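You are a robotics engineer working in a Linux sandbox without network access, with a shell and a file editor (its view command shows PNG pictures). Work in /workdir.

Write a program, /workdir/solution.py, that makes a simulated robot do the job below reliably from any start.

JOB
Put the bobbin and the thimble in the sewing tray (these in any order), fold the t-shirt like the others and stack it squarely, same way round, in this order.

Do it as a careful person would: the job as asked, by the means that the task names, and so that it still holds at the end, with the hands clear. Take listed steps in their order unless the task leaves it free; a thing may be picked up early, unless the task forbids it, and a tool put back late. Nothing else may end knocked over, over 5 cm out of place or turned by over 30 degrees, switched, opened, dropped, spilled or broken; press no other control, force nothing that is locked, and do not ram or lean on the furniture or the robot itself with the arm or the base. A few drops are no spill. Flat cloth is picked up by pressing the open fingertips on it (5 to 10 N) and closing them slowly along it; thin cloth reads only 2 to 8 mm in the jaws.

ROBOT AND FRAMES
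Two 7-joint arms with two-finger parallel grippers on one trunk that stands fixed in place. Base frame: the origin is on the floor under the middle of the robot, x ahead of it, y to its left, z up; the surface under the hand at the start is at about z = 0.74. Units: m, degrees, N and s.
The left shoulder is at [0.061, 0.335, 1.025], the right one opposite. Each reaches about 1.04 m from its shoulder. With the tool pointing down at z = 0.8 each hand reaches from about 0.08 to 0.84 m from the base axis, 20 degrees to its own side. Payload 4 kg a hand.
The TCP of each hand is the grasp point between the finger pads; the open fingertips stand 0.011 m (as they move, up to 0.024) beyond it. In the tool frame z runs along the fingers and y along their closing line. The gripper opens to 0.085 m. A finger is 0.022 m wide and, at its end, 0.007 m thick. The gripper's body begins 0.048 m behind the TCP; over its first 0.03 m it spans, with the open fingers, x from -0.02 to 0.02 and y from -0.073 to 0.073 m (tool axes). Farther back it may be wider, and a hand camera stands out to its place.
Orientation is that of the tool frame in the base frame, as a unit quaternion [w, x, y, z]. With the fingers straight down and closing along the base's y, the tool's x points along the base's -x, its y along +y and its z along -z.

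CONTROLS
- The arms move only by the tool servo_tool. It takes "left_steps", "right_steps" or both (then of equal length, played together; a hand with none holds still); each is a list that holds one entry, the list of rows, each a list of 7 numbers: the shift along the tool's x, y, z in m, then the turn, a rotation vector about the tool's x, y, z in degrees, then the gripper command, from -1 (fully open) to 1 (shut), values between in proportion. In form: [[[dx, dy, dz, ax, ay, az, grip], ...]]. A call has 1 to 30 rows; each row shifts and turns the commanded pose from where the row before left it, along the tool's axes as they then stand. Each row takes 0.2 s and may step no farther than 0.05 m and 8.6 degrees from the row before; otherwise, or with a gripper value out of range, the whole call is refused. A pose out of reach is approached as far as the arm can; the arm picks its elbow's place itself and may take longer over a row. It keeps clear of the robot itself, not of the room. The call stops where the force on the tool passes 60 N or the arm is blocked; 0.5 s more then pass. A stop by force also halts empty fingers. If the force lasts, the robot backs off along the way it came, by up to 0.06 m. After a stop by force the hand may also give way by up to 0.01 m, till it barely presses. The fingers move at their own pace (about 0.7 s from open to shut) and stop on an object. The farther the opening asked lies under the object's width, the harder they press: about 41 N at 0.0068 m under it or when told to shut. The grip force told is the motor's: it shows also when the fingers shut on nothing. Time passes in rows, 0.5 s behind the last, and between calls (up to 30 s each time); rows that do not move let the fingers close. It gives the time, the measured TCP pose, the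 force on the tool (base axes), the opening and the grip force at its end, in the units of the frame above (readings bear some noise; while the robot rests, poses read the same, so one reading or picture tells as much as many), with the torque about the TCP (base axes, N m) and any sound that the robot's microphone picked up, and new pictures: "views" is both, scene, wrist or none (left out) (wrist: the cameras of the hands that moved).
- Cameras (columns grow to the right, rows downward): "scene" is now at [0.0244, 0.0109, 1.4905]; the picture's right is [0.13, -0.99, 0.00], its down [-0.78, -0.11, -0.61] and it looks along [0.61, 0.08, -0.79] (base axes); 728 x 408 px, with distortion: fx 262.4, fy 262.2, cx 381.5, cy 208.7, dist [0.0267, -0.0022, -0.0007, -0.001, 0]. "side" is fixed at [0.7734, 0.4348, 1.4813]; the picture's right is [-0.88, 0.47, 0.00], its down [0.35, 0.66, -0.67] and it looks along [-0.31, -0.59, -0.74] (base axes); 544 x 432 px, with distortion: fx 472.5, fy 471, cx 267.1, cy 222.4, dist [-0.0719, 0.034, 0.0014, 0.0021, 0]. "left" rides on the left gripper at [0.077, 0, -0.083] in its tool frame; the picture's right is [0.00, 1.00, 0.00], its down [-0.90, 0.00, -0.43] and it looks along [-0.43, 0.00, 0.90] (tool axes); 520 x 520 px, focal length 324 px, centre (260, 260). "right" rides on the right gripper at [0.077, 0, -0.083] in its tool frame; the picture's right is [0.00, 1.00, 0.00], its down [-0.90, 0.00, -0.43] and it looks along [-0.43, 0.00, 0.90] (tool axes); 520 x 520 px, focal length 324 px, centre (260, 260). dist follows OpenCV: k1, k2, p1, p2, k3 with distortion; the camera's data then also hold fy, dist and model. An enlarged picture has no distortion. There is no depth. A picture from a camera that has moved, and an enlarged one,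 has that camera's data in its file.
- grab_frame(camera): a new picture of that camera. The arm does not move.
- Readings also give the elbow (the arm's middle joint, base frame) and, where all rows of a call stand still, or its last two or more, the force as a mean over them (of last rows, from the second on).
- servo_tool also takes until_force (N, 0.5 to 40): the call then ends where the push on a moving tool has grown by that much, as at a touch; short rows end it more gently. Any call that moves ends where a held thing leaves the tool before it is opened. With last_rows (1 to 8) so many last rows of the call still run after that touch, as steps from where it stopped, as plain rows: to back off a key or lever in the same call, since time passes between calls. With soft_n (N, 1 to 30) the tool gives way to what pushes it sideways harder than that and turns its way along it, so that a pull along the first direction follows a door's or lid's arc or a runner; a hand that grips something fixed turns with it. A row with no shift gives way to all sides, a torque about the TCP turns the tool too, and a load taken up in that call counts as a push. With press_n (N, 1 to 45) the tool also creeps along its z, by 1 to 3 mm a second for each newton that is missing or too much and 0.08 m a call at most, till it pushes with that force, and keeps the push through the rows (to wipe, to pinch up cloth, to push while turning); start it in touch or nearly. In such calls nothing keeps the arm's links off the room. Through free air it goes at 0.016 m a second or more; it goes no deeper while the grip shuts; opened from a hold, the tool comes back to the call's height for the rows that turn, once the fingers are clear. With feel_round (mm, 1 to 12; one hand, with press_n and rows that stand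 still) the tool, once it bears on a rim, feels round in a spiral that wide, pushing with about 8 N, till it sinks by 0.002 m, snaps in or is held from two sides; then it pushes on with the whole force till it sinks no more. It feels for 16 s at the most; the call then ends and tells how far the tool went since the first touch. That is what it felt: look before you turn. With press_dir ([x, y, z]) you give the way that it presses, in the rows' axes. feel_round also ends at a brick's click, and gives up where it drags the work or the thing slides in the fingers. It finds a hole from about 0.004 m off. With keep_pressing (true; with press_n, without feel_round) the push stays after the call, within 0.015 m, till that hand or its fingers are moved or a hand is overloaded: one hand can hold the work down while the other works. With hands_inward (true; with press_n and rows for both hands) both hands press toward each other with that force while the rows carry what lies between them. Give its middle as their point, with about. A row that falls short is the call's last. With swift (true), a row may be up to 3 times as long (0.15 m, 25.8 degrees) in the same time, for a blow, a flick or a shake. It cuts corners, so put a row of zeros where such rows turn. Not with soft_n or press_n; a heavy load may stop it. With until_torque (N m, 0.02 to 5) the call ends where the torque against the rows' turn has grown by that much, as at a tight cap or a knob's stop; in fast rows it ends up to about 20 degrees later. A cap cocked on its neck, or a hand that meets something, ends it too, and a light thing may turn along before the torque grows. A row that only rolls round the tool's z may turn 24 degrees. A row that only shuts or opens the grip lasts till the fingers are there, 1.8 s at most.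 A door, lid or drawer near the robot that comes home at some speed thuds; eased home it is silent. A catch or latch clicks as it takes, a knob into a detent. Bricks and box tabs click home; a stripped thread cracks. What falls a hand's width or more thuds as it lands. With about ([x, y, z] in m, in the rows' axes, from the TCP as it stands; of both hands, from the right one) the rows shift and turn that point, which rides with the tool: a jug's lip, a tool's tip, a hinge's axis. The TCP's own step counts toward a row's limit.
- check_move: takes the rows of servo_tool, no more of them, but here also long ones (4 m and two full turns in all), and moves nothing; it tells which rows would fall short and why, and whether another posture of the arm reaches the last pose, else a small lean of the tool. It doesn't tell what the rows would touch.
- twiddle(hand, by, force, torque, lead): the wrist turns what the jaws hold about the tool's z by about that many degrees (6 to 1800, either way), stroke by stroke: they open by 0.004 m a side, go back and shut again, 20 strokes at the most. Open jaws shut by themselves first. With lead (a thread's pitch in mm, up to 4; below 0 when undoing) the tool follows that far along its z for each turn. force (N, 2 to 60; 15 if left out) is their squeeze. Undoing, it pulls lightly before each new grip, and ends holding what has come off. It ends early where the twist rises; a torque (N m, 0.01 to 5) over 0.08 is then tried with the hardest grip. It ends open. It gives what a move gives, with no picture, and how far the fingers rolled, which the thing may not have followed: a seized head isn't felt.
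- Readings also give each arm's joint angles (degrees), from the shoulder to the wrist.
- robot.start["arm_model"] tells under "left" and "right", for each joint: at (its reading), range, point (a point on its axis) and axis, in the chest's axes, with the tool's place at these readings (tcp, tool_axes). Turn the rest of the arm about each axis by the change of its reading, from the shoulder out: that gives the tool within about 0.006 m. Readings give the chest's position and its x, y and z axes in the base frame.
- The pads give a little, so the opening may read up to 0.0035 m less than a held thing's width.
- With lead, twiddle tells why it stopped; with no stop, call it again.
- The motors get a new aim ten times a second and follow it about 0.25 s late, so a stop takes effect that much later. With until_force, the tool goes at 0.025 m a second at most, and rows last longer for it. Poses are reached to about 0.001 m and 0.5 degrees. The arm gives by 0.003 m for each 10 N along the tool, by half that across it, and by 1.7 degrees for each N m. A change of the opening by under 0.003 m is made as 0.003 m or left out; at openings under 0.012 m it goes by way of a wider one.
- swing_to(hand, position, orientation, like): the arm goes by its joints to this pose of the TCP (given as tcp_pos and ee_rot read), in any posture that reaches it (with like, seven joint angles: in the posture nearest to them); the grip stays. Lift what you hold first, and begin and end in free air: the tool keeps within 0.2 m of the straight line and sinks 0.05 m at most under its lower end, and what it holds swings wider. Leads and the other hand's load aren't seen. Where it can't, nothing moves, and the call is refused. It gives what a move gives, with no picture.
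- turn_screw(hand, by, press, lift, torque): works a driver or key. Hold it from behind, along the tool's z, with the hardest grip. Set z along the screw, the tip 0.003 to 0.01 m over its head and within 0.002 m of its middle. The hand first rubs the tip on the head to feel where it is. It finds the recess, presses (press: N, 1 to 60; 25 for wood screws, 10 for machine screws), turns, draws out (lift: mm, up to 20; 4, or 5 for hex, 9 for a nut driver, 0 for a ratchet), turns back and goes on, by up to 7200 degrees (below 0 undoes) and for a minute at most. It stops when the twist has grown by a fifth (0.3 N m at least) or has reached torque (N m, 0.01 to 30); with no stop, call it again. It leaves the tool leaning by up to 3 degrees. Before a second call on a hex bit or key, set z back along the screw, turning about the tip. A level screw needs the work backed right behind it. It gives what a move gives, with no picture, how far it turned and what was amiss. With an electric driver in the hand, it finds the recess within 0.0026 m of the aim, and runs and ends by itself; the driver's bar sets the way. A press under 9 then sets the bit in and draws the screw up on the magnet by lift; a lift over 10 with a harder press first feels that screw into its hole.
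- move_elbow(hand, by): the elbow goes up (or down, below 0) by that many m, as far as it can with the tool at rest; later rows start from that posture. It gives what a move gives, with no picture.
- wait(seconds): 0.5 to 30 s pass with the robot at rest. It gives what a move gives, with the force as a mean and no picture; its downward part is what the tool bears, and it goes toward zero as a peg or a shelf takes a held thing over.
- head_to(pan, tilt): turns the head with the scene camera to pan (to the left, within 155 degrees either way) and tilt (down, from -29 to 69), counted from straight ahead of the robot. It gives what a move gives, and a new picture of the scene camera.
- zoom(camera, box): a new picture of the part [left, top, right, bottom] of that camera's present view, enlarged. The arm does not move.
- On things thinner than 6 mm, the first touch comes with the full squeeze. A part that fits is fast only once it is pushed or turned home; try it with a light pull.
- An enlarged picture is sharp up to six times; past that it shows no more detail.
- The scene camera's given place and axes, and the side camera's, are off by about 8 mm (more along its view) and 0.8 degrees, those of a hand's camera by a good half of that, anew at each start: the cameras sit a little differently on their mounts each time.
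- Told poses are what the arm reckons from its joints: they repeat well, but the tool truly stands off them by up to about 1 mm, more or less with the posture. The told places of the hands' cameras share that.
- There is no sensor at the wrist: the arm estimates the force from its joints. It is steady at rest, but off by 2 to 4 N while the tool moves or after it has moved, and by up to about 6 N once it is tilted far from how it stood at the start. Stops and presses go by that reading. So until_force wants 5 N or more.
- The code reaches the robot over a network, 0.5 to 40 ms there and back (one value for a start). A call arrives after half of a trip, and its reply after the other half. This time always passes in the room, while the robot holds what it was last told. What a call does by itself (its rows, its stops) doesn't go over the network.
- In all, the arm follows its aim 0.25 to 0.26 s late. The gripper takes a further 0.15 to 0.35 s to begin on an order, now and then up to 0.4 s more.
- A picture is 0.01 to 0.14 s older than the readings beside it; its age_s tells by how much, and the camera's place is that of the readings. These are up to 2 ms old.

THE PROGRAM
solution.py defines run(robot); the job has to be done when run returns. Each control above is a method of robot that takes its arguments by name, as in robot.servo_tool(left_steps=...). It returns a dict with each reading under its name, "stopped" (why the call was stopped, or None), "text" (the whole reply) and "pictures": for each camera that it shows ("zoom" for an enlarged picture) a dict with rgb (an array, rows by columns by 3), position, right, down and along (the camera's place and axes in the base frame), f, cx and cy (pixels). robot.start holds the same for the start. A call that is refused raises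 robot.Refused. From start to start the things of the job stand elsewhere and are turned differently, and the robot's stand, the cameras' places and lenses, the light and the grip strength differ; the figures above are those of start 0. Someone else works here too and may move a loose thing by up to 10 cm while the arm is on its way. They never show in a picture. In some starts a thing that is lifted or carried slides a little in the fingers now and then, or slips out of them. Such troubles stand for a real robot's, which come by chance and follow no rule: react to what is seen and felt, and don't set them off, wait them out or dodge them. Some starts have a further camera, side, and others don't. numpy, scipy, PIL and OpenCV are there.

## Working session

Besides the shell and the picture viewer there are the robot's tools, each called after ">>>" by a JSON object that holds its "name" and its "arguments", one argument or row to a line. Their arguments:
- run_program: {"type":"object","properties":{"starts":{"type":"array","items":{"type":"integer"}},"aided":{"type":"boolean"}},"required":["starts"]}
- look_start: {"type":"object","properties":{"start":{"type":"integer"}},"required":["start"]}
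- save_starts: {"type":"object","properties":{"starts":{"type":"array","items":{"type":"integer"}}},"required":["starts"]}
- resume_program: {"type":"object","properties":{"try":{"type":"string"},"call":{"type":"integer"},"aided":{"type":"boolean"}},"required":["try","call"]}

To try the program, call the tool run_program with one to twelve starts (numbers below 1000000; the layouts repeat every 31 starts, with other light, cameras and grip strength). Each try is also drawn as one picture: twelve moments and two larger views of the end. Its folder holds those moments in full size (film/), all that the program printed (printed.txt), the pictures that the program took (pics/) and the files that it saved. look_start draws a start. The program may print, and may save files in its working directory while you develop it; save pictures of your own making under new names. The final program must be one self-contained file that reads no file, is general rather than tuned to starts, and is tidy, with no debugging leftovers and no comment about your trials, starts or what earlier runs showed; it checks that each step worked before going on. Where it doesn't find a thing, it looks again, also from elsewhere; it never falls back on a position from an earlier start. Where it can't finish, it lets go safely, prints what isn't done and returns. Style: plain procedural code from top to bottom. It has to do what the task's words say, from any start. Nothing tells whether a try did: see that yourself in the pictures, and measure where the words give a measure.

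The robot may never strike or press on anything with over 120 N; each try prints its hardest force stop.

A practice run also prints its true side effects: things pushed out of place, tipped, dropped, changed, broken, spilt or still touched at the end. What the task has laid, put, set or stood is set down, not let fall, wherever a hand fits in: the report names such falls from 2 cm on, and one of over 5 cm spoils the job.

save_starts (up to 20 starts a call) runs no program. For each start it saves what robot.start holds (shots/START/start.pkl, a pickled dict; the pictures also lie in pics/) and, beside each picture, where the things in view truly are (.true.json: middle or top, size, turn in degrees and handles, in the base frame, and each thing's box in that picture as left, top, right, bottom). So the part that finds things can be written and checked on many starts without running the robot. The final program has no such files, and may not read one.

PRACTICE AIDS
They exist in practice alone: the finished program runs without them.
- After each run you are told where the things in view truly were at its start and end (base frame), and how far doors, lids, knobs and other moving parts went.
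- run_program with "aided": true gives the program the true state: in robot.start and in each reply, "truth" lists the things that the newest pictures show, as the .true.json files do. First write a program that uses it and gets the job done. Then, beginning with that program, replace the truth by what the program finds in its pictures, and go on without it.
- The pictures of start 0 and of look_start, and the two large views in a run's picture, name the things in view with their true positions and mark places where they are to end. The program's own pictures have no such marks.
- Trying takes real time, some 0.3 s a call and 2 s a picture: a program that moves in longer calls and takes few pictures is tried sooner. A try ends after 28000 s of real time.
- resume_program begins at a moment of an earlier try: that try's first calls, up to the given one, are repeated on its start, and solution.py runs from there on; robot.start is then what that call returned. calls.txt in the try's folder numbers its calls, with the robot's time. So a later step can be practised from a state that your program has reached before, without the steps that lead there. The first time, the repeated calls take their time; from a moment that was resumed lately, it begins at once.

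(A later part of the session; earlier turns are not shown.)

>>> {"name": "run_program", "arguments": {
  "starts": [0,1,2,6,7,10,13,14,18,23,28,30],
  "aided": true
}}

```text
start 0: the program ran to its end; ended at 259 s after 115 calls; force stops 1, the hardest at 60 N; side effects: baby tee is still touched; picture: runs/028_start0/film.png
truly, at the start (base frame, m): bobbin middle [0.543, -0.034, 0.759], turned -164.0 degrees; tee tray top [0.632, 0.14, 0.744], turned 0.0 degrees; thimble middle [0.504, 0.032, 0.751], turned 64.0 degrees; baby t-shirt middle [0.728, -0.117, 0.763], its own corners (two of the hem, then the upper outer ends) [[0.775, -0.174, 0.775], [0.625, -0.151, 0.742], [0.73, -0.02, 0.741], [0.797, -0.16, 0.767]], the middle of its top edge [0.786, -0.173, 0.742], 25% lying open; reel divider middle [0.517, 0.29, 0.771], turned 0.0 degrees; end cheek middle [0.555, 0.275, 0.771], turned 0.0 degrees; reel divider middle [0.593, 0.29, 0.771], turned 0.0 degrees; sewing tray middle [0.632, 0.14, 0.754], turned 0.0 degrees; reel divider middle [0.631, 0.29, 0.771], turned 0.0 degrees; upright holder middle [0.612, 0.29, 0.747], turned 0.0 degrees; end cheek middle [0.669, 0.275, 0.771], turned 0.0 degrees; reel divider middle [0.707, 0.29, 0.771], turned 0.0 degrees
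truly, at the end (base frame, m): bobbin middle [0.668, 0.176, 0.759], turned -175.0 degrees; tee tray top [0.658, 0.147, 0.744], turned 5.0 degrees; thimble middle [0.712, 0.137, 0.755], turned 79.0 degrees; baby t-shirt middle [0.453, 0.404, 0.84], its own corners (two of the hem, then the upper outer ends) [[0.578, 0.31, 0.756], [0.369, 0.417, 0.778], [0.384, 0.438, 1.025], [0.554, 0.352, 0.741]], the middle of its top edge [0.391, 0.448, 0.83], 23% lying open; guide bar middle [0.486, 0.475, 0.764], turned 180.0 degrees; rod holder middle [0.517, 0.475, 0.752], turned -90.0 degrees; reel rod middle [0.549, 0.478, 0.764], turned 179.0 degrees; reel divider middle [0.517, 0.29, 0.771], turned 0.0 degrees; end cheek middle [0.554, 0.275, 0.771], turned 0.0 degrees; reel divider middle [0.593, 0.29, 0.771], turned 0.0 degrees; reel divider middle [0.631, 0.29, 0.771], turned 0.0 degrees; upright holder middle [0.612, 0.29, 0.747], turned 0.0 degrees; dispenser board middle [0.681, 0.475, 0.75], turned -90.0 degrees; end cheek middle [0.669, 0.275, 0.771], turned 0.0 degrees
Not done: the shirt is not to be seen

start 1: the program ran to its end; ended at 454 s after 181 calls; force stops 0; side effects: none; picture: runs/028_start1/film.png
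truly, at the start (base frame, m): bobbin middle [0.41, -0.063, 0.759], turned 29.0 degrees; tee tray top [0.532, 0.14, 0.744], turned 0.0 degrees; thimble middle [0.453, -0.006, 0.751], turned -49.0 degrees; baby t-shirt middle [0.579, -0.047, 0.763], its own corners (two of the hem, then the upper outer ends) [[0.636, -0.095, 0.775], [0.484, -0.1, 0.742], [0.563, 0.049, 0.741], [0.655, -0.077, 0.767]], the middle of its top edge [0.647, -0.091, 0.742], 25% lying open; folded baby t-shirt middle [0.507, -0.346, 0.77], turned -66.0 degrees; folded baby t-shirt middle [0.513, -0.334, 0.75], turned -69.0 degrees; sewing tray middle [0.532, 0.14, 0.754], turned 0.0 degrees; end cheek middle [0.455, 0.275, 0.771], turned 0.0 degrees; reel divider middle [0.417, 0.29, 0.771], turned 0.0 degrees; reel divider middle [0.493, 0.29, 0.771], turned 0.0 degrees; reel divider middle [0.531, 0.29, 0.771], turned 0.0 degrees; end cheek middle [0.569, 0.275, 0.771], turned 0.0 degrees; upright holder middle [0.512, 0.29, 0.747], turned 0.0 degrees; reel divider middle [0.607, 0.29, 0.771], turned 0.0 degrees
truly, at the end (base frame, m): bobbin middle [0.521, 0.147, 0.763], turned 79.0 degrees; tee tray top [0.538, 0.165, 0.744], turned -3.0 degrees; thimble middle [0.589, 0.133, 0.755], turned -33.0 degrees; baby t-shirt middle [0.555, -0.314, 0.787], its own corners (two of the hem, then the upper outer ends) [[0.525, -0.296, 0.782], [0.541, -0.33, 0.782], [0.636, -0.371, 0.748], [0.547, -0.209, 0.741]], the middle of its top edge [0.579, -0.264, 0.77], 30% lying open; guide bar middle [0.385, 0.475, 0.764], turned -180.0 degrees; rod knob middle [0.417, 0.475, 0.759], turned -180.0 degrees; reel rod middle [0.449, 0.478, 0.764], turned -180.0 degrees; folded baby t-shirt middle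 [0.507, -0.346, 0.77], turned -66.0 degrees; rod holder middle [0.417, 0.475, 0.752], turned -90.0 degrees; folded baby t-shirt middle [0.513, -0.334, 0.75], turned -69.0 degrees; reel divider middle [0.417, 0.29, 0.771], turned 0.0 degrees; end cheek middle [0.455, 0.275, 0.771], turned 0.0 degrees; reel divider middle [0.493, 0.29, 0.771], turned 0.0 degrees; reel divider middle [0.531, 0.29, 0.771], turned 0.0 degrees; dispenser board middle [0.581, 0.475, 0.75], turned -90.0 degrees; upright holder middle [0.512, 0.29, 0.747], turned 0.0 degrees

start 2: the program ran to its end; ended at 502 s after 206 calls; force stops 1, the hardest at 60 N; side effects: none; picture: runs/028_start2/film.png
truly, at the start (base frame, m): bobbin middle [0.351, -0.08, 0.759], turned 168.0 degrees; tee tray top [0.432, 0.14, 0.744], turned 0.0 degrees; thimble middle [0.369, -0.288, 0.751], turned 134.0 degrees; baby t-shirt middle [0.55, -0.131, 0.763], its own corners (two of the hem, then the upper outer ends) [[0.603, -0.183, 0.775], [0.451, -0.176, 0.742], [0.541, -0.034, 0.741], [0.623, -0.167, 0.767]], the middle of its top edge [0.614, -0.18, 0.742], 25% lying open; folded baby t-shirt middle [0.496, -0.361, 0.77], turned -86.0 degrees; folded baby t-shirt middle [0.506, -0.355, 0.75], turned -88.0 degrees; sewing tray middle [0.432, 0.14, 0.754], turned 0.0 degrees; end cheek middle [0.355, 0.275, 0.771], turned 0.0 degrees; reel divider middle [0.393, 0.29, 0.771], turned 0.0 degrees; reel divider middle [0.431, 0.29, 0.771], turned 0.0 degrees; reel divider middle [0.317, 0.29, 0.771], turned 0.0 degrees; end cheek middle [0.469, 0.275, 0.771], turned 0.0 degrees; upright holder middle [0.412, 0.29, 0.747], turned 0.0 degrees; reel divider middle [0.507, 0.29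, 0.771], turned 0.0 degrees
truly, at the end (base frame, m): bobbin middle [0.408, 0.141, 0.763], turned -132.0 degrees; tee tray top [0.432, 0.14, 0.744], turned 0.0 degrees; thimble middle [0.46, 0.141, 0.755], turned 118.0 degrees; baby t-shirt middle [0.346, -0.059, 0.748], its own corners (two of the hem, then the upper outer ends) [[0.505, -0.148, 0.742], [0.415, -0.216, 0.754], [0.308, 0.016, 0.753], [0.309, 0.008, 0.771]], the middle of its top edge [0.257, 0.061, 0.742], 55% lying open; reel rod middle [0.35, 0.478, 0.764], turned -180.0 degrees; folded baby t-shirt middle [0.495, -0.367, 0.77], turned -88.0 degrees; guide bar middle [0.286, 0.475, 0.764], turned -180.0 degrees; rod holder middle [0.317, 0.475, 0.752], turned -90.0 degrees; folded baby t-shirt middle [0.505, -0.358, 0.75], turned -89.0 degrees; dispenser board middle [0.481, 0.475, 0.75], turned -90.0 degrees; reel divider middle [0.393, 0.29, 0.771], turned 0.0 degrees; reel divider middle [0.431, 0.29, 0.771], turned 0.0 degrees; end cheek middle [0.355, 0.275, 0.771], turned 0.0 degrees; reel divider middle [0.317, 0.29, 0.771], turned 0.0 degrees; end cheek middle [0.469, 0.275, 0.771], turned 0.0 degrees; upright holder middle [0.412, 0.29, 0.747], turned 0.0 degrees

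start 6: the program ran to its end; ended at 452 s after 192 calls; force stops 0; side effects: none; picture: runs/028_start6/film.png
truly, at the start (base frame, m): bobbin middle [0.608, -0.175, 0.759], turned -174.0 degrees; tee tray top [0.632, 0.04, 0.744], turned 0.0 degrees; thimble middle [0.417, -0.244, 0.751], turned 21.0 degrees; baby t-shirt middle [0.715, -0.252, 0.763], its own corners (two of the hem, then the upper outer ends) [[0.765, -0.307, 0.775], [0.614, -0.292, 0.742], [0.711, -0.155, 0.741], [0.786, -0.292, 0.767]], the middle of its top edge [0.776, -0.305, 0.742], 25% lying open; sewing tray middle [0.632, 0.04, 0.754], turned 0.0 degrees; end cheek middle [0.555, 0.175, 0.771], turned 0.0 degrees; reel divider middle [0.517, 0.19, 0.771], turned 0.0 degrees; reel divider middle [0.593, 0.19, 0.771], turned 0.0 degrees; reel divider middle [0.631, 0.19, 0.771], turned 0.0 degrees; end cheek middle [0.669, 0.175, 0.771], turned 0.0 degrees; upright holder middle [0.612, 0.19, 0.747], turned 0.0 degrees; reel divider middle [0.707, 0.19, 0.771], turned 0.0 degrees; folded baby t-shirt middle [0.78, -0.457, 0.77], turned -76.0 degrees
truly, at the end (base frame, m): bobbin middle [0.606, 0.04, 0.763], turned 170.0 degrees; tee tray top [0.632, 0.04, 0.744], turned 0.0 degrees; thimble middle [0.654, 0.04, 0.755], turned 48.0 degrees; baby t-shirt middle [0.772, -0.454, 0.794], its own corners (two of the hem, then the upper outer ends) [[0.807, -0.411, 0.782], [0.83, -0.49, 0.784], [0.767, -0.407, 0.799], [0.81, -0.483, 0.789]], the middle of its top edge [0.861, -0.43, 0.782], 29% lying open; guide bar middle [0.486, 0.375, 0.764], turned -180.0 degrees; rod knob middle [0.518, 0.375, 0.759], turned -180.0 degrees; reel rod middle [0.55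, 0.378, 0.764], turned -180.0 degrees; rod holder middle [0.517, 0.375, 0.752], turned -90.0 degrees; reel divider middle [0.517, 0.19, 0.771], turned 0.0 degrees; end cheek middle [0.555, 0.175, 0.771], turned 0.0 degrees; dispenser board middle [0.681, 0.375, 0.75], turned -90.0 degrees; reel divider middle [0.593, 0.19, 0.771], turned 0.0 degrees

start 7: the program ran to its end; ended at 426 s after 182 calls; force stops 0; side effects: none; picture: runs/028_start7/film.png
truly, at the start (base frame, m): bobbin middle [0.435, -0.226, 0.759], turned 47.0 degrees; tee tray top [0.582, 0.09, 0.744], turned 0.0 degrees; thimble middle [0.41, -0.076, 0.751], turned -172.0 degrees; baby t-shirt middle [0.593, -0.136, 0.763], its own corners (two of the hem, then the upper outer ends) [[0.627, -0.202, 0.775], [0.485, -0.148, 0.742], [0.614, -0.041, 0.741], [0.652, -0.193, 0.767]], the middle of its top edge [0.638, -0.203, 0.742], 25% lying open; reel divider middle [0.467, 0.24, 0.771], turned 0.0 degrees; end cheek middle [0.505, 0.225, 0.771], turned 0.0 degrees; folded baby t-shirt middle [0.556, -0.402, 0.77], turned -75.0 degrees; reel divider middle [0.543, 0.24, 0.771], turned 0.0 degrees; sewing tray middle [0.582, 0.09, 0.754], turned 0.0 degrees; reel divider middle [0.581, 0.24, 0.771], turned 0.0 degrees; folded baby t-shirt middle [0.564, -0.391, 0.75], turned -77.0 degrees; upright holder middle [0.562, 0.24, 0.747], turned 0.0 degrees; end cheek middle [0.619, 0.225, 0.771], turned 0.0 degrees; reel divider middle [0.657, 0.24, 0.771], turned 0.0 degrees; guide bar middle [0.436, 0.425, 0.764], turned -180.0 degrees; rod knob middle [0.468, 0.425, 0.759], turned -180.0 degrees
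truly, at the end (base frame, m): bobbin middle [0.576, 0.144, 0.763], turned -12.0 degrees; tee tray top [0.561, 0.112, 0.744], turned 2.0 degrees; thimble middle [0.553, 0.135, 0.755], turned 90.0 degrees; baby t-shirt middle [0.573, -0.393, 0.793], its own corners (two of the hem, then the upper outer ends) [[0.578, -0.299, 0.782], [0.581, -0.447, 0.784], [0.641, -0.415, 0.781], [0.643, -0.323, 0.751]], the middle of its top edge [0.63, -0.349, 0.787], 32% lying open; guide bar middle [0.436, 0.425, 0.764], turned -180.0 degrees; rod knob middle [0.468, 0.425, 0.759], turned -180.0 degrees; reel rod middle [0.5, 0.428, 0.764], turned -180.0 degrees; rod holder middle [0.467, 0.425, 0.752], turned -90.0 degrees; folded baby t-shirt middle [0.556, -0.402, 0.77], turned -75.0 degrees; folded baby t-shirt middle [0.564, -0.391, 0.75], turned -77.0 degrees; reel divider middle [0.467, 0.24, 0.771], turned 0.0 degrees; end cheek middle [0.505, 0.225, 0.771], turned 0.0 degrees; reel divider middle [0.543, 0.24, 0.771], turned 0.0 degrees; dispenser board middle [0.631, 0.425, 0.75], turned -90.0 degrees; reel divider middle [0.581, 0.24, 0.771], turned 0.0 degrees; upright holder middle [0.562, 0.24, 0.747], turned 0.0 degrees

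start 10: the program ran to its end; ended at 251 s after 101 calls; force stops 0; side effects: none; picture: runs/028_start10/film.png
truly, at the start (base frame, m): bobbin middle [0.403, -0.148, 0.759], turned 141.0 degrees; tee tray top [0.528, -0.16, 0.744], turned 96.0 degrees; thimble middle [0.466, -0.418, 0.751], turned 80.0 degrees; baby t-shirt middle [0.596, -0.386, 0.763], its own corners (two of the hem, then the upper outer ends) [[0.665, -0.414, 0.775], [0.522, -0.465, 0.742], [0.551, -0.299, 0.741], [0.678, -0.391, 0.767]], the middle of its top edge [0.674, -0.407, 0.742], 25% lying open; reel divider middle [0.543, 0.04, 0.771], turned 0.0 degrees; end cheek middle [0.505, 0.025, 0.771], turned 0.0 degrees; reel divider middle [0.581, 0.04, 0.771], turned 0.0 degrees; end cheek middle [0.619, 0.025, 0.771], turned 0.0 degrees; reel divider middle [0.467, 0.04, 0.771], turned 0.0 degrees; upright holder middle [0.562, 0.04, 0.747], turned 0.0 degrees; reel divider middle [0.657, 0.04, 0.771], turned 0.0 degrees; folded baby t-shirt middle [0.65, -0.601, 0.77], turned -56.0 degrees; sewing tray middle [0.528, -0.16, 0.754], turned 96.0 degrees; folded baby t-shirt middle [0.653, -0.594, 0.75], turned -59.0 degrees; rod knob middle [0.468, 0.225, 0.759], turned -180.0 degrees; guide bar middle [0.436, 0.225, 0.764], turned -180.0 degrees
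truly, at the end (base frame, m): bobbin middle [0.616, -0.155, 0.763], turned 157.0 degrees; tee tray top [0.586, -0.138, 0.744], turned 78.0 degrees; thimble middle [0.592, -0.172, 0.755], turned -2.0 degrees; baby t-shirt middle [0.63, -0.184, 0.755], its own corners (two of the hem, then the upper outer ends) [[0.669, -0.366, 0.742], [0.562, -0.342, 0.761], [0.602, -0.113, 0.764], [0.789, -0.118, 0.749]], the middle of its top edge [0.653, -0.044, 0.763], 57% lying open; sewing tray middle [0.586, -0.138, 0.754], turned 78.0 degrees
Not done: the arms found no clear way

start 13: the program ran to its end; ended at 293 s after 123 calls; force stops 0; side effects: none; picture: runs/028_start13/film.png
truly, at the start (base frame, m): bobbin middle [0.259, -0.183, 0.759], turned 163.0 degrees; tee tray top [0.296, 0.017, 0.744], turned 178.0 degrees; thimble middle [0.34, -0.127, 0.751], turned -50.0 degrees; baby t-shirt middle [0.516, -0.136, 0.763], its own corners (two of the hem, then the upper outer ends) [[0.565, -0.192, 0.775], [0.414, -0.173, 0.742], [0.515, -0.038, 0.741], [0.587, -0.177, 0.767]], the middle of its top edge [0.576, -0.19, 0.742], 25% lying open; folded baby t-shirt middle [0.48, -0.372, 0.77], turned -73.0 degrees; folded baby t-shirt middle [0.487, -0.36, 0.75], turned -75.0 degrees; reel divider middle [0.507, 0.29, 0.771], turned 0.0 degrees; end cheek middle [0.469, 0.275, 0.771], turned 0.0 degrees; reel divider middle [0.431, 0.29, 0.771], turned 0.0 degrees; sewing tray middle [0.296, 0.017, 0.754], turned 178.0 degrees; reel divider middle [0.393, 0.29, 0.771], turned 0.0 degrees; upright holder middle [0.412, 0.29, 0.747], turned 0.0 degrees; end cheek middle [0.355, 0.275, 0.771], turned 0.0 degrees
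truly, at the end (base frame, m): bobbin middle [0.325, 0.015, 0.763], turned 142.0 degrees; tee tray top [0.296, 0.017, 0.744], turned 178.0 degrees; thimble middle [0.27, 0.018, 0.755], turned -82.0 degrees; baby t-shirt middle [0.565, -0.017, 0.746], its own corners (two of the hem, then the upper outer ends) [[0.586, -0.199, 0.742], [0.475, -0.176, 0.749], [0.601, 0.049, 0.756], [0.749, 0.008, 0.75]], the middle of its top edge [0.578, 0.138, 0.742], 69% lying open; reel rod middle [0.35, 0.478, 0.764], turned -180.0 degrees; rod knob middle [0.318, 0.475, 0.759], turned -180.0 degrees; guide bar middle [0.286, 0.475, 0.764], turned -180.0 degrees; rod holder middle [0.317, 0.475, 0.752], turned -90.0 degrees; reel divider middle [0.393, 0.29, 0.771], turned 0.0 degrees; reel divider middle [0.431, 0.29, 0.771], turned 0.0 degrees; dispenser board middle [0.481, 0.475, 0.75], turned -90.0 degrees; end cheek middle [0.355, 0.275, 0.771], turned 0.0 degrees; reel divider middle [0.317, 0.29, 0.771], turned 0.0 degrees; end cheek middle [0.469, 0.275, 0.771], turned 0.0 degrees; reel divider middle [0.507, 0.29, 0.771], turned 0.0 degrees; upright holder middle [0.412, 0.29, 0.747], turned 0.0 degrees
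Not done: the arms found no clear way

start 14: the program ran to its end; ended at 109 s after 44 calls; force stops 0; side effects: none; picture: runs/028_start14/film.png
truly, at the start (base frame, m): bobbin middle [0.554, 0.23, 0.759], turned -6.0 degrees; tee tray top [0.474, 0.375, 0.744], turned -43.0 degrees; thimble middle [0.516, 0.536, 0.751], turned 171.0 degrees; baby t-shirt middle [0.633, 0.471, 0.763], its own corners (two of the hem, then the upper outer ends) [[0.706, 0.475, 0.775], [0.601, 0.367, 0.742], [0.555, 0.528, 0.741], [0.708, 0.501, 0.767]], the middle of its top edge [0.712, 0.485, 0.742], 25% lying open; end cheek middle [0.349, 0.738, 0.771], turned 45.0 degrees; reel divider middle [0.312, 0.722, 0.771], turned 45.0 degrees; reel divider middle [0.285, 0.695, 0.771], turned 45.0 degrees; reel divider middle [0.366, 0.776, 0.771], turned 45.0 degrees; end cheek middle [0.269, 0.658, 0.771], turned 45.0 degrees; upright holder middle [0.298, 0.709, 0.747], turned 45.0 degrees; reel divider middle [0.231, 0.641, 0.771], turned 45.0 degrees; sewing tray middle [0.474, 0.375, 0.754], turned -43.0 degrees
truly, at the end (base frame, m): bobbin middle [0.495, 0.356, 0.763], turned -64.0 degrees; tee tray top [0.474, 0.375, 0.744], turned -43.0 degrees; thimble middle [0.457, 0.391, 0.755], turned 113.0 degrees; baby t-shirt middle [0.633, 0.471, 0.763], its own corners (two of the hem, then the upper outer ends) [[0.706, 0.475, 0.775], [0.601, 0.367, 0.742], [0.555, 0.528, 0.741], [0.708, 0.501, 0.767]], the middle of its top edge [0.712, 0.485, 0.742], 25% lying open; sewing tray middle [0.474, 0.375, 0.754], turned -43.0 degrees; end cheek middle [0.349, 0.738, 0.771], turned 45.0 degrees; reel divider middle [0.366, 0.776, 0.771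], turned 45.0 degrees; reel divider middle [0.312, 0.722, 0.771], turned 45.0 degrees; reel divider middle [0.285, 0.695, 0.771], turned 45.0 degrees; upright holder middle [0.298, 0.709, 0.747], turned 45.0 degrees; end cheek middle [0.269, 0.658, 0.771], turned 45.0 degrees; reel divider middle [0.231, 0.641, 0.771], turned 45.0 degrees; folded baby t-shirt middle [0.787, 0.282, 0.77], turned -36.0 degrees; folded baby t-shirt middle [0.787, 0.296, 0.75], turned -38.0 degrees
Not done: the shirt is out of the arms' safe reach

start 18: the program ran to its end; ended at 268 s after 110 calls; force stops 0; side effects: none; picture: runs/028_start18/film.png
truly, at the start (base frame, m): bobbin middle [0.451, -0.216, 0.759], turned -38.0 degrees; tee tray top [0.46, 0.06, 0.744], turned -146.0 degrees; thimble middle [0.482, -0.108, 0.751], turned 141.0 degrees; baby t-shirt middle [0.607, -0.162, 0.763], its own corners (two of the hem, then the upper outer ends) [[0.668, -0.203, 0.775], [0.518, -0.225, 0.742], [0.58, -0.069, 0.741], [0.685, -0.184, 0.767]], the middle of its top edge [0.679, -0.199, 0.742], 25% lying open; folded baby t-shirt middle [0.544, -0.389, 0.77], turned -100.0 degrees; folded baby t-shirt middle [0.553, -0.394, 0.75], turned -103.0 degrees; end cheek middle [0.569, 0.225, 0.771], turned 0.0 degrees; sewing tray middle [0.46, 0.06, 0.754], turned -146.0 degrees; reel divider middle [0.531, 0.24, 0.771], turned 0.0 degrees; reel divider middle [0.493, 0.24, 0.771], turned 0.0 degrees; end cheek middle [0.455, 0.225, 0.771], turned 0.0 degrees; reel divider middle [0.607, 0.24, 0.771], turned 0.0 degrees; upright holder middle [0.512, 0.24, 0.747], turned 0.0 degrees; reel divider middle [0.417, 0.24, 0.771], turned 0.0 degrees; dispenser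 board middle [0.581, 0.425, 0.75], turned -90.0 degrees; rod knob middle [0.417, 0.425, 0.759], turned -180.0 degrees
truly, at the end (base frame, m): bobbin middle [0.44, 0.045, 0.763], turned -34.0 degrees; tee tray top [0.46, 0.06, 0.744], turned -146.0 degrees; thimble middle [0.484, 0.074, 0.755], turned 143.0 degrees; baby t-shirt middle [0.668, -0.084, 0.747], its own corners (two of the hem, then the upper outer ends) [[0.833, -0.16, 0.742], [0.728, -0.261, 0.742], [0.621, -0.022, 0.774], [0.725, 0.097, 0.748]], the middle of its top edge [0.538, -0.004, 0.742], 70% lying open; sewing tray middle [0.46, 0.06, 0.754], turned -146.0 degrees; guide bar middle [0.386, 0.425, 0.764], turned -180.0 degrees; reel rod middle [0.45, 0.428, 0.764], turned -180.0 degrees; rod knob middle [0.417, 0.425, 0.759], turned -180.0 degrees; end cheek middle [0.569, 0.225, 0.771], turned 0.0 degrees; reel divider middle [0.531, 0.24, 0.771], turned 0.0 degrees; reel divider middle [0.493, 0.24, 0.771], turned 0.0 degrees; end cheek middle [0.455, 0.225, 0.771], turned 0.0 degrees; rod holder middle [0.417, 0.425, 0.752], turned -90.0 degrees; reel divider middle [0.607, 0.24, 0.771], turned 0.0 degrees; reel divider middle [0.417, 0.24, 0.771], turned 0.0 degrees; upright holder middle [0.512, 0.24, 0.747], turned 0.0 degrees
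Not done: the arms found no clear way

start 23: the program ran to its end; ended at 269 s after 112 calls; force stops 0; side effects: none; picture: runs/028_start23/film.png
truly, at the start (base frame, m): bobbin middle [0.505, -0.071, 0.759], turned 177.0 degrees; tee tray top [0.514, 0.072, 0.744], turned -19.0 degrees; thimble middle [0.439, -0.172, 0.751], turned 119.0 degrees; baby t-shirt middle [0.731, -0.208, 0.763], its own corners (two of the hem, then the upper outer ends) [[0.793, -0.248, 0.775], [0.644, -0.273, 0.742], [0.702, -0.115, 0.741], [0.81, -0.228, 0.767]], the middle of its top edge [0.803, -0.243, 0.742], 25% lying open; reel divider middle [0.517, 0.24, 0.771], turned 0.0 degrees; sewing tray middle [0.514, 0.072, 0.754], turned -19.0 degrees; end cheek middle [0.555, 0.225, 0.771], turned 0.0 degrees; reel divider middle [0.593, 0.24, 0.771], turned 0.0 degrees; reel divider middle [0.631, 0.24, 0.771], turned 0.0 degrees; upright holder middle [0.612, 0.24, 0.747], turned 0.0 degrees; end cheek middle [0.669, 0.225, 0.771], turned 0.0 degrees; folded baby t-shirt middle [0.667, -0.395, 0.77], turned -121.0 degrees; reel divider middle [0.707, 0.24, 0.771], turned 0.0 degrees; folded baby t-shirt middle [0.675, -0.395, 0.75], turned -124.0 degrees; guide bar middle [0.486, 0.425, 0.764], turned -180.0 degrees; rod knob middle [0.518, 0.425, 0.759], turned -180.0 degrees
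truly, at the end (base frame, m): bobbin middle [0.541, 0.063, 0.763], turned -172.0 degrees; tee tray top [0.514, 0.072, 0.744], turned -19.0 degrees; thimble middle [0.488, 0.081, 0.755], turned 71.0 degrees; baby t-shirt middle [0.741, -0.064, 0.747], its own corners (two of the hem, then the upper outer ends) [[0.915, -0.106, 0.754], [0.797, -0.238, 0.742], [0.663, -0.022, 0.764], [0.799, 0.118, 0.748]], the middle of its top edge [0.614, 0.02, 0.742], 69% lying open; sewing tray middle [0.514, 0.072, 0.754], turned -19.0 degrees; guide bar middle [0.486, 0.425, 0.764], turned -180.0 degrees; end cheek middle [0.555, 0.225, 0.771], turned 0.0 degrees; reel divider middle [0.517, 0.24, 0.771], turned 0.0 degrees; reel divider middle [0.593, 0.24, 0.771], turned 0.0 degrees; rod knob middle [0.518, 0.425, 0.759], turned -180.0 degrees; reel divider middle [0.631, 0.24, 0.771], turned 0.0 degrees; reel rod middle [0.55, 0.428, 0.764], turned -180.0 degrees; end cheek middle [0.669, 0.225, 0.771], turned 0.0 degrees; rod holder middle [0.517, 0.425, 0.752], turned -90.0 degrees; upright holder middle [0.612, 0.24, 0.747], turned 0.0 degrees
Not done: the arms found no clear way

start 28: the program ran to its end; ended at 262 s after 109 calls; force stops 0; side effects: none; picture: runs/028_start28/film.png
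truly, at the start (base frame, m): bobbin middle [0.439, -0.126, 0.759], turned -131.0 degrees; tee tray top [0.482, -0.01, 0.744], turned 0.0 degrees; thimble middle [0.322, -0.237, 0.751], turned -17.0 degrees; baby t-shirt middle [0.578, -0.232, 0.763], its own corners (two of the hem, then the upper outer ends) [[0.611, -0.298, 0.775], [0.47, -0.242, 0.742], [0.601, -0.138, 0.741], [0.636, -0.29, 0.767]], the middle of its top edge [0.622, -0.299, 0.742], 25% lying open; end cheek middle [0.405, 0.125, 0.771], turned 0.0 degrees; reel divider middle [0.367, 0.14, 0.771], turned 0.0 degrees; reel divider middle [0.443, 0.14, 0.771], turned 0.0 degrees; sewing tray middle [0.482, -0.01, 0.754], turned 0.0 degrees; reel divider middle [0.481, 0.14, 0.771], turned 0.0 degrees; upright holder middle [0.462, 0.14, 0.747], turned 0.0 degrees; end cheek middle [0.519, 0.125, 0.771], turned 0.0 degrees; reel divider middle [0.557, 0.14, 0.771], turned 0.0 degrees; folded baby t-shirt middle [0.589, -0.487, 0.77], turned -111.0 degrees; guide bar middle [0.336, 0.325, 0.764], turned -180.0 degrees; rod knob middle [0.368, 0.325, 0.759], turned -180.0 degrees; folded baby t-shirt middle [0.597, -0.492, 0.75], turned -113.0 degrees
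truly, at the end (base frame, m): bobbin middle [0.547, 0.025, 0.763], turned 174.0 degrees; tee tray top [0.516, -0.008, 0.744], turned 0.0 degrees; thimble middle [0.568, -0.013, 0.755], turned -54.0 degrees; baby t-shirt middle [0.553, -0.094, 0.757], its own corners (two of the hem, then the upper outer ends) [[0.618, -0.246, 0.742], [0.453, -0.241, 0.751], [0.533, -0.017, 0.758], [0.687, -0.028, 0.75]], the middle of its top edge [0.542, 0.039, 0.792], 53% lying open; reel rod middle [0.4, 0.328, 0.764], turned -180.0 degrees; guide bar middle [0.336, 0.325, 0.764], turned -180.0 degrees; rod knob middle [0.368, 0.325, 0.759], turned -180.0 degrees; sewing tray middle [0.516, -0.008, 0.754], turned 0.0 degrees; rod holder middle [0.367, 0.325, 0.752], turned -90.0 degrees; end cheek middle [0.519, 0.125, 0.771], turned 0.0 degrees
Not done: the arms found no clear way

start 30: the program ran to its end; ended at 450 s after 184 calls; force stops 0; side effects: none; picture: runs/028_start30/film.png
truly, at the start (base frame, m): bobbin middle [0.572, -0.074, 0.759], turned -116.0 degrees; tee tray top [0.515, 0.064, 0.744], turned -86.0 degrees; thimble middle [0.431, 0.122, 0.751], turned 62.0 degrees; baby t-shirt middle [0.634, -0.157, 0.763], its own corners (two of the hem, then the upper outer ends) [[0.689, -0.207, 0.775], [0.538, -0.207, 0.742], [0.621, -0.061, 0.741], [0.709, -0.19, 0.767]], the middle of its top edge [0.7, -0.204, 0.742], 25% lying open; reel divider middle [0.517, 0.29, 0.771], turned 0.0 degrees; end cheek middle [0.555, 0.275, 0.771], turned 0.0 degrees; reel divider middle [0.593, 0.29, 0.771], turned 0.0 degrees; reel divider middle [0.631, 0.29, 0.771], turned 0.0 degrees; sewing tray middle [0.515, 0.064, 0.754], turned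 -86.0 degrees; upright holder middle [0.612, 0.29, 0.747], turned 0.0 degrees; end cheek middle [0.669, 0.275, 0.771], turned 0.0 degrees; reel divider middle [0.707, 0.29, 0.771], turned 0.0 degrees; guide bar middle [0.485, 0.475, 0.764], turned -180.0 degrees; rod knob middle [0.517, 0.475, 0.759], turned -180.0 degrees; folded baby t-shirt middle [0.702, -0.35, 0.77], turned -79.0 degrees; rod holder middle [0.517, 0.475, 0.752], turned -90.0 degrees
truly, at the end (base frame, m): bobbin middle [0.548, 0.035, 0.763], turned 143.0 degrees; tee tray top [0.516, 0.082, 0.744], turned -90.0 degrees; thimble middle [0.521, 0.105, 0.755], turned 22.0 degrees; baby t-shirt middle [0.723, -0.35, 0.795], its own corners (two of the hem, then the upper outer ends) [[0.68, -0.299, 0.785], [0.669, -0.393, 0.781], [0.777, -0.346, 0.781], [0.75, -0.409, 0.782]], the middle of its top edge [0.83, -0.356, 0.775], 27% lying open; guide bar middle [0.485, 0.475, 0.764], turned -180.0 degrees; rod knob middle [0.517, 0.475, 0.759], turned -180.0 degrees; rod holder middle [0.517, 0.475, 0.752], turned -90.0 degrees; reel rod middle [0.549, 0.478, 0.764], turned -180.0 degrees; reel divider middle [0.517, 0.29, 0.771], turned 0.0 degrees; end cheek middle [0.555, 0.275, 0.771], turned 0.0 degrees; reel divider middle [0.593, 0.29, 0.771], turned 0.0 degrees; reel divider middle [0.631, 0.29, 0.771], turned 0.0 degrees; upright holder middle [0.612, 0.29, 0.747], turned 0.0 degrees; folded baby t-shirt middle [0.702, -0.349, 0.77], turned -79.0 degrees; dispenser board middle [0.681, 0.475, 0.75], turned -90.0 degrees; folded baby t-shirt middle [0.71, -0.338, 0.75], turned -81.0 degrees
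```

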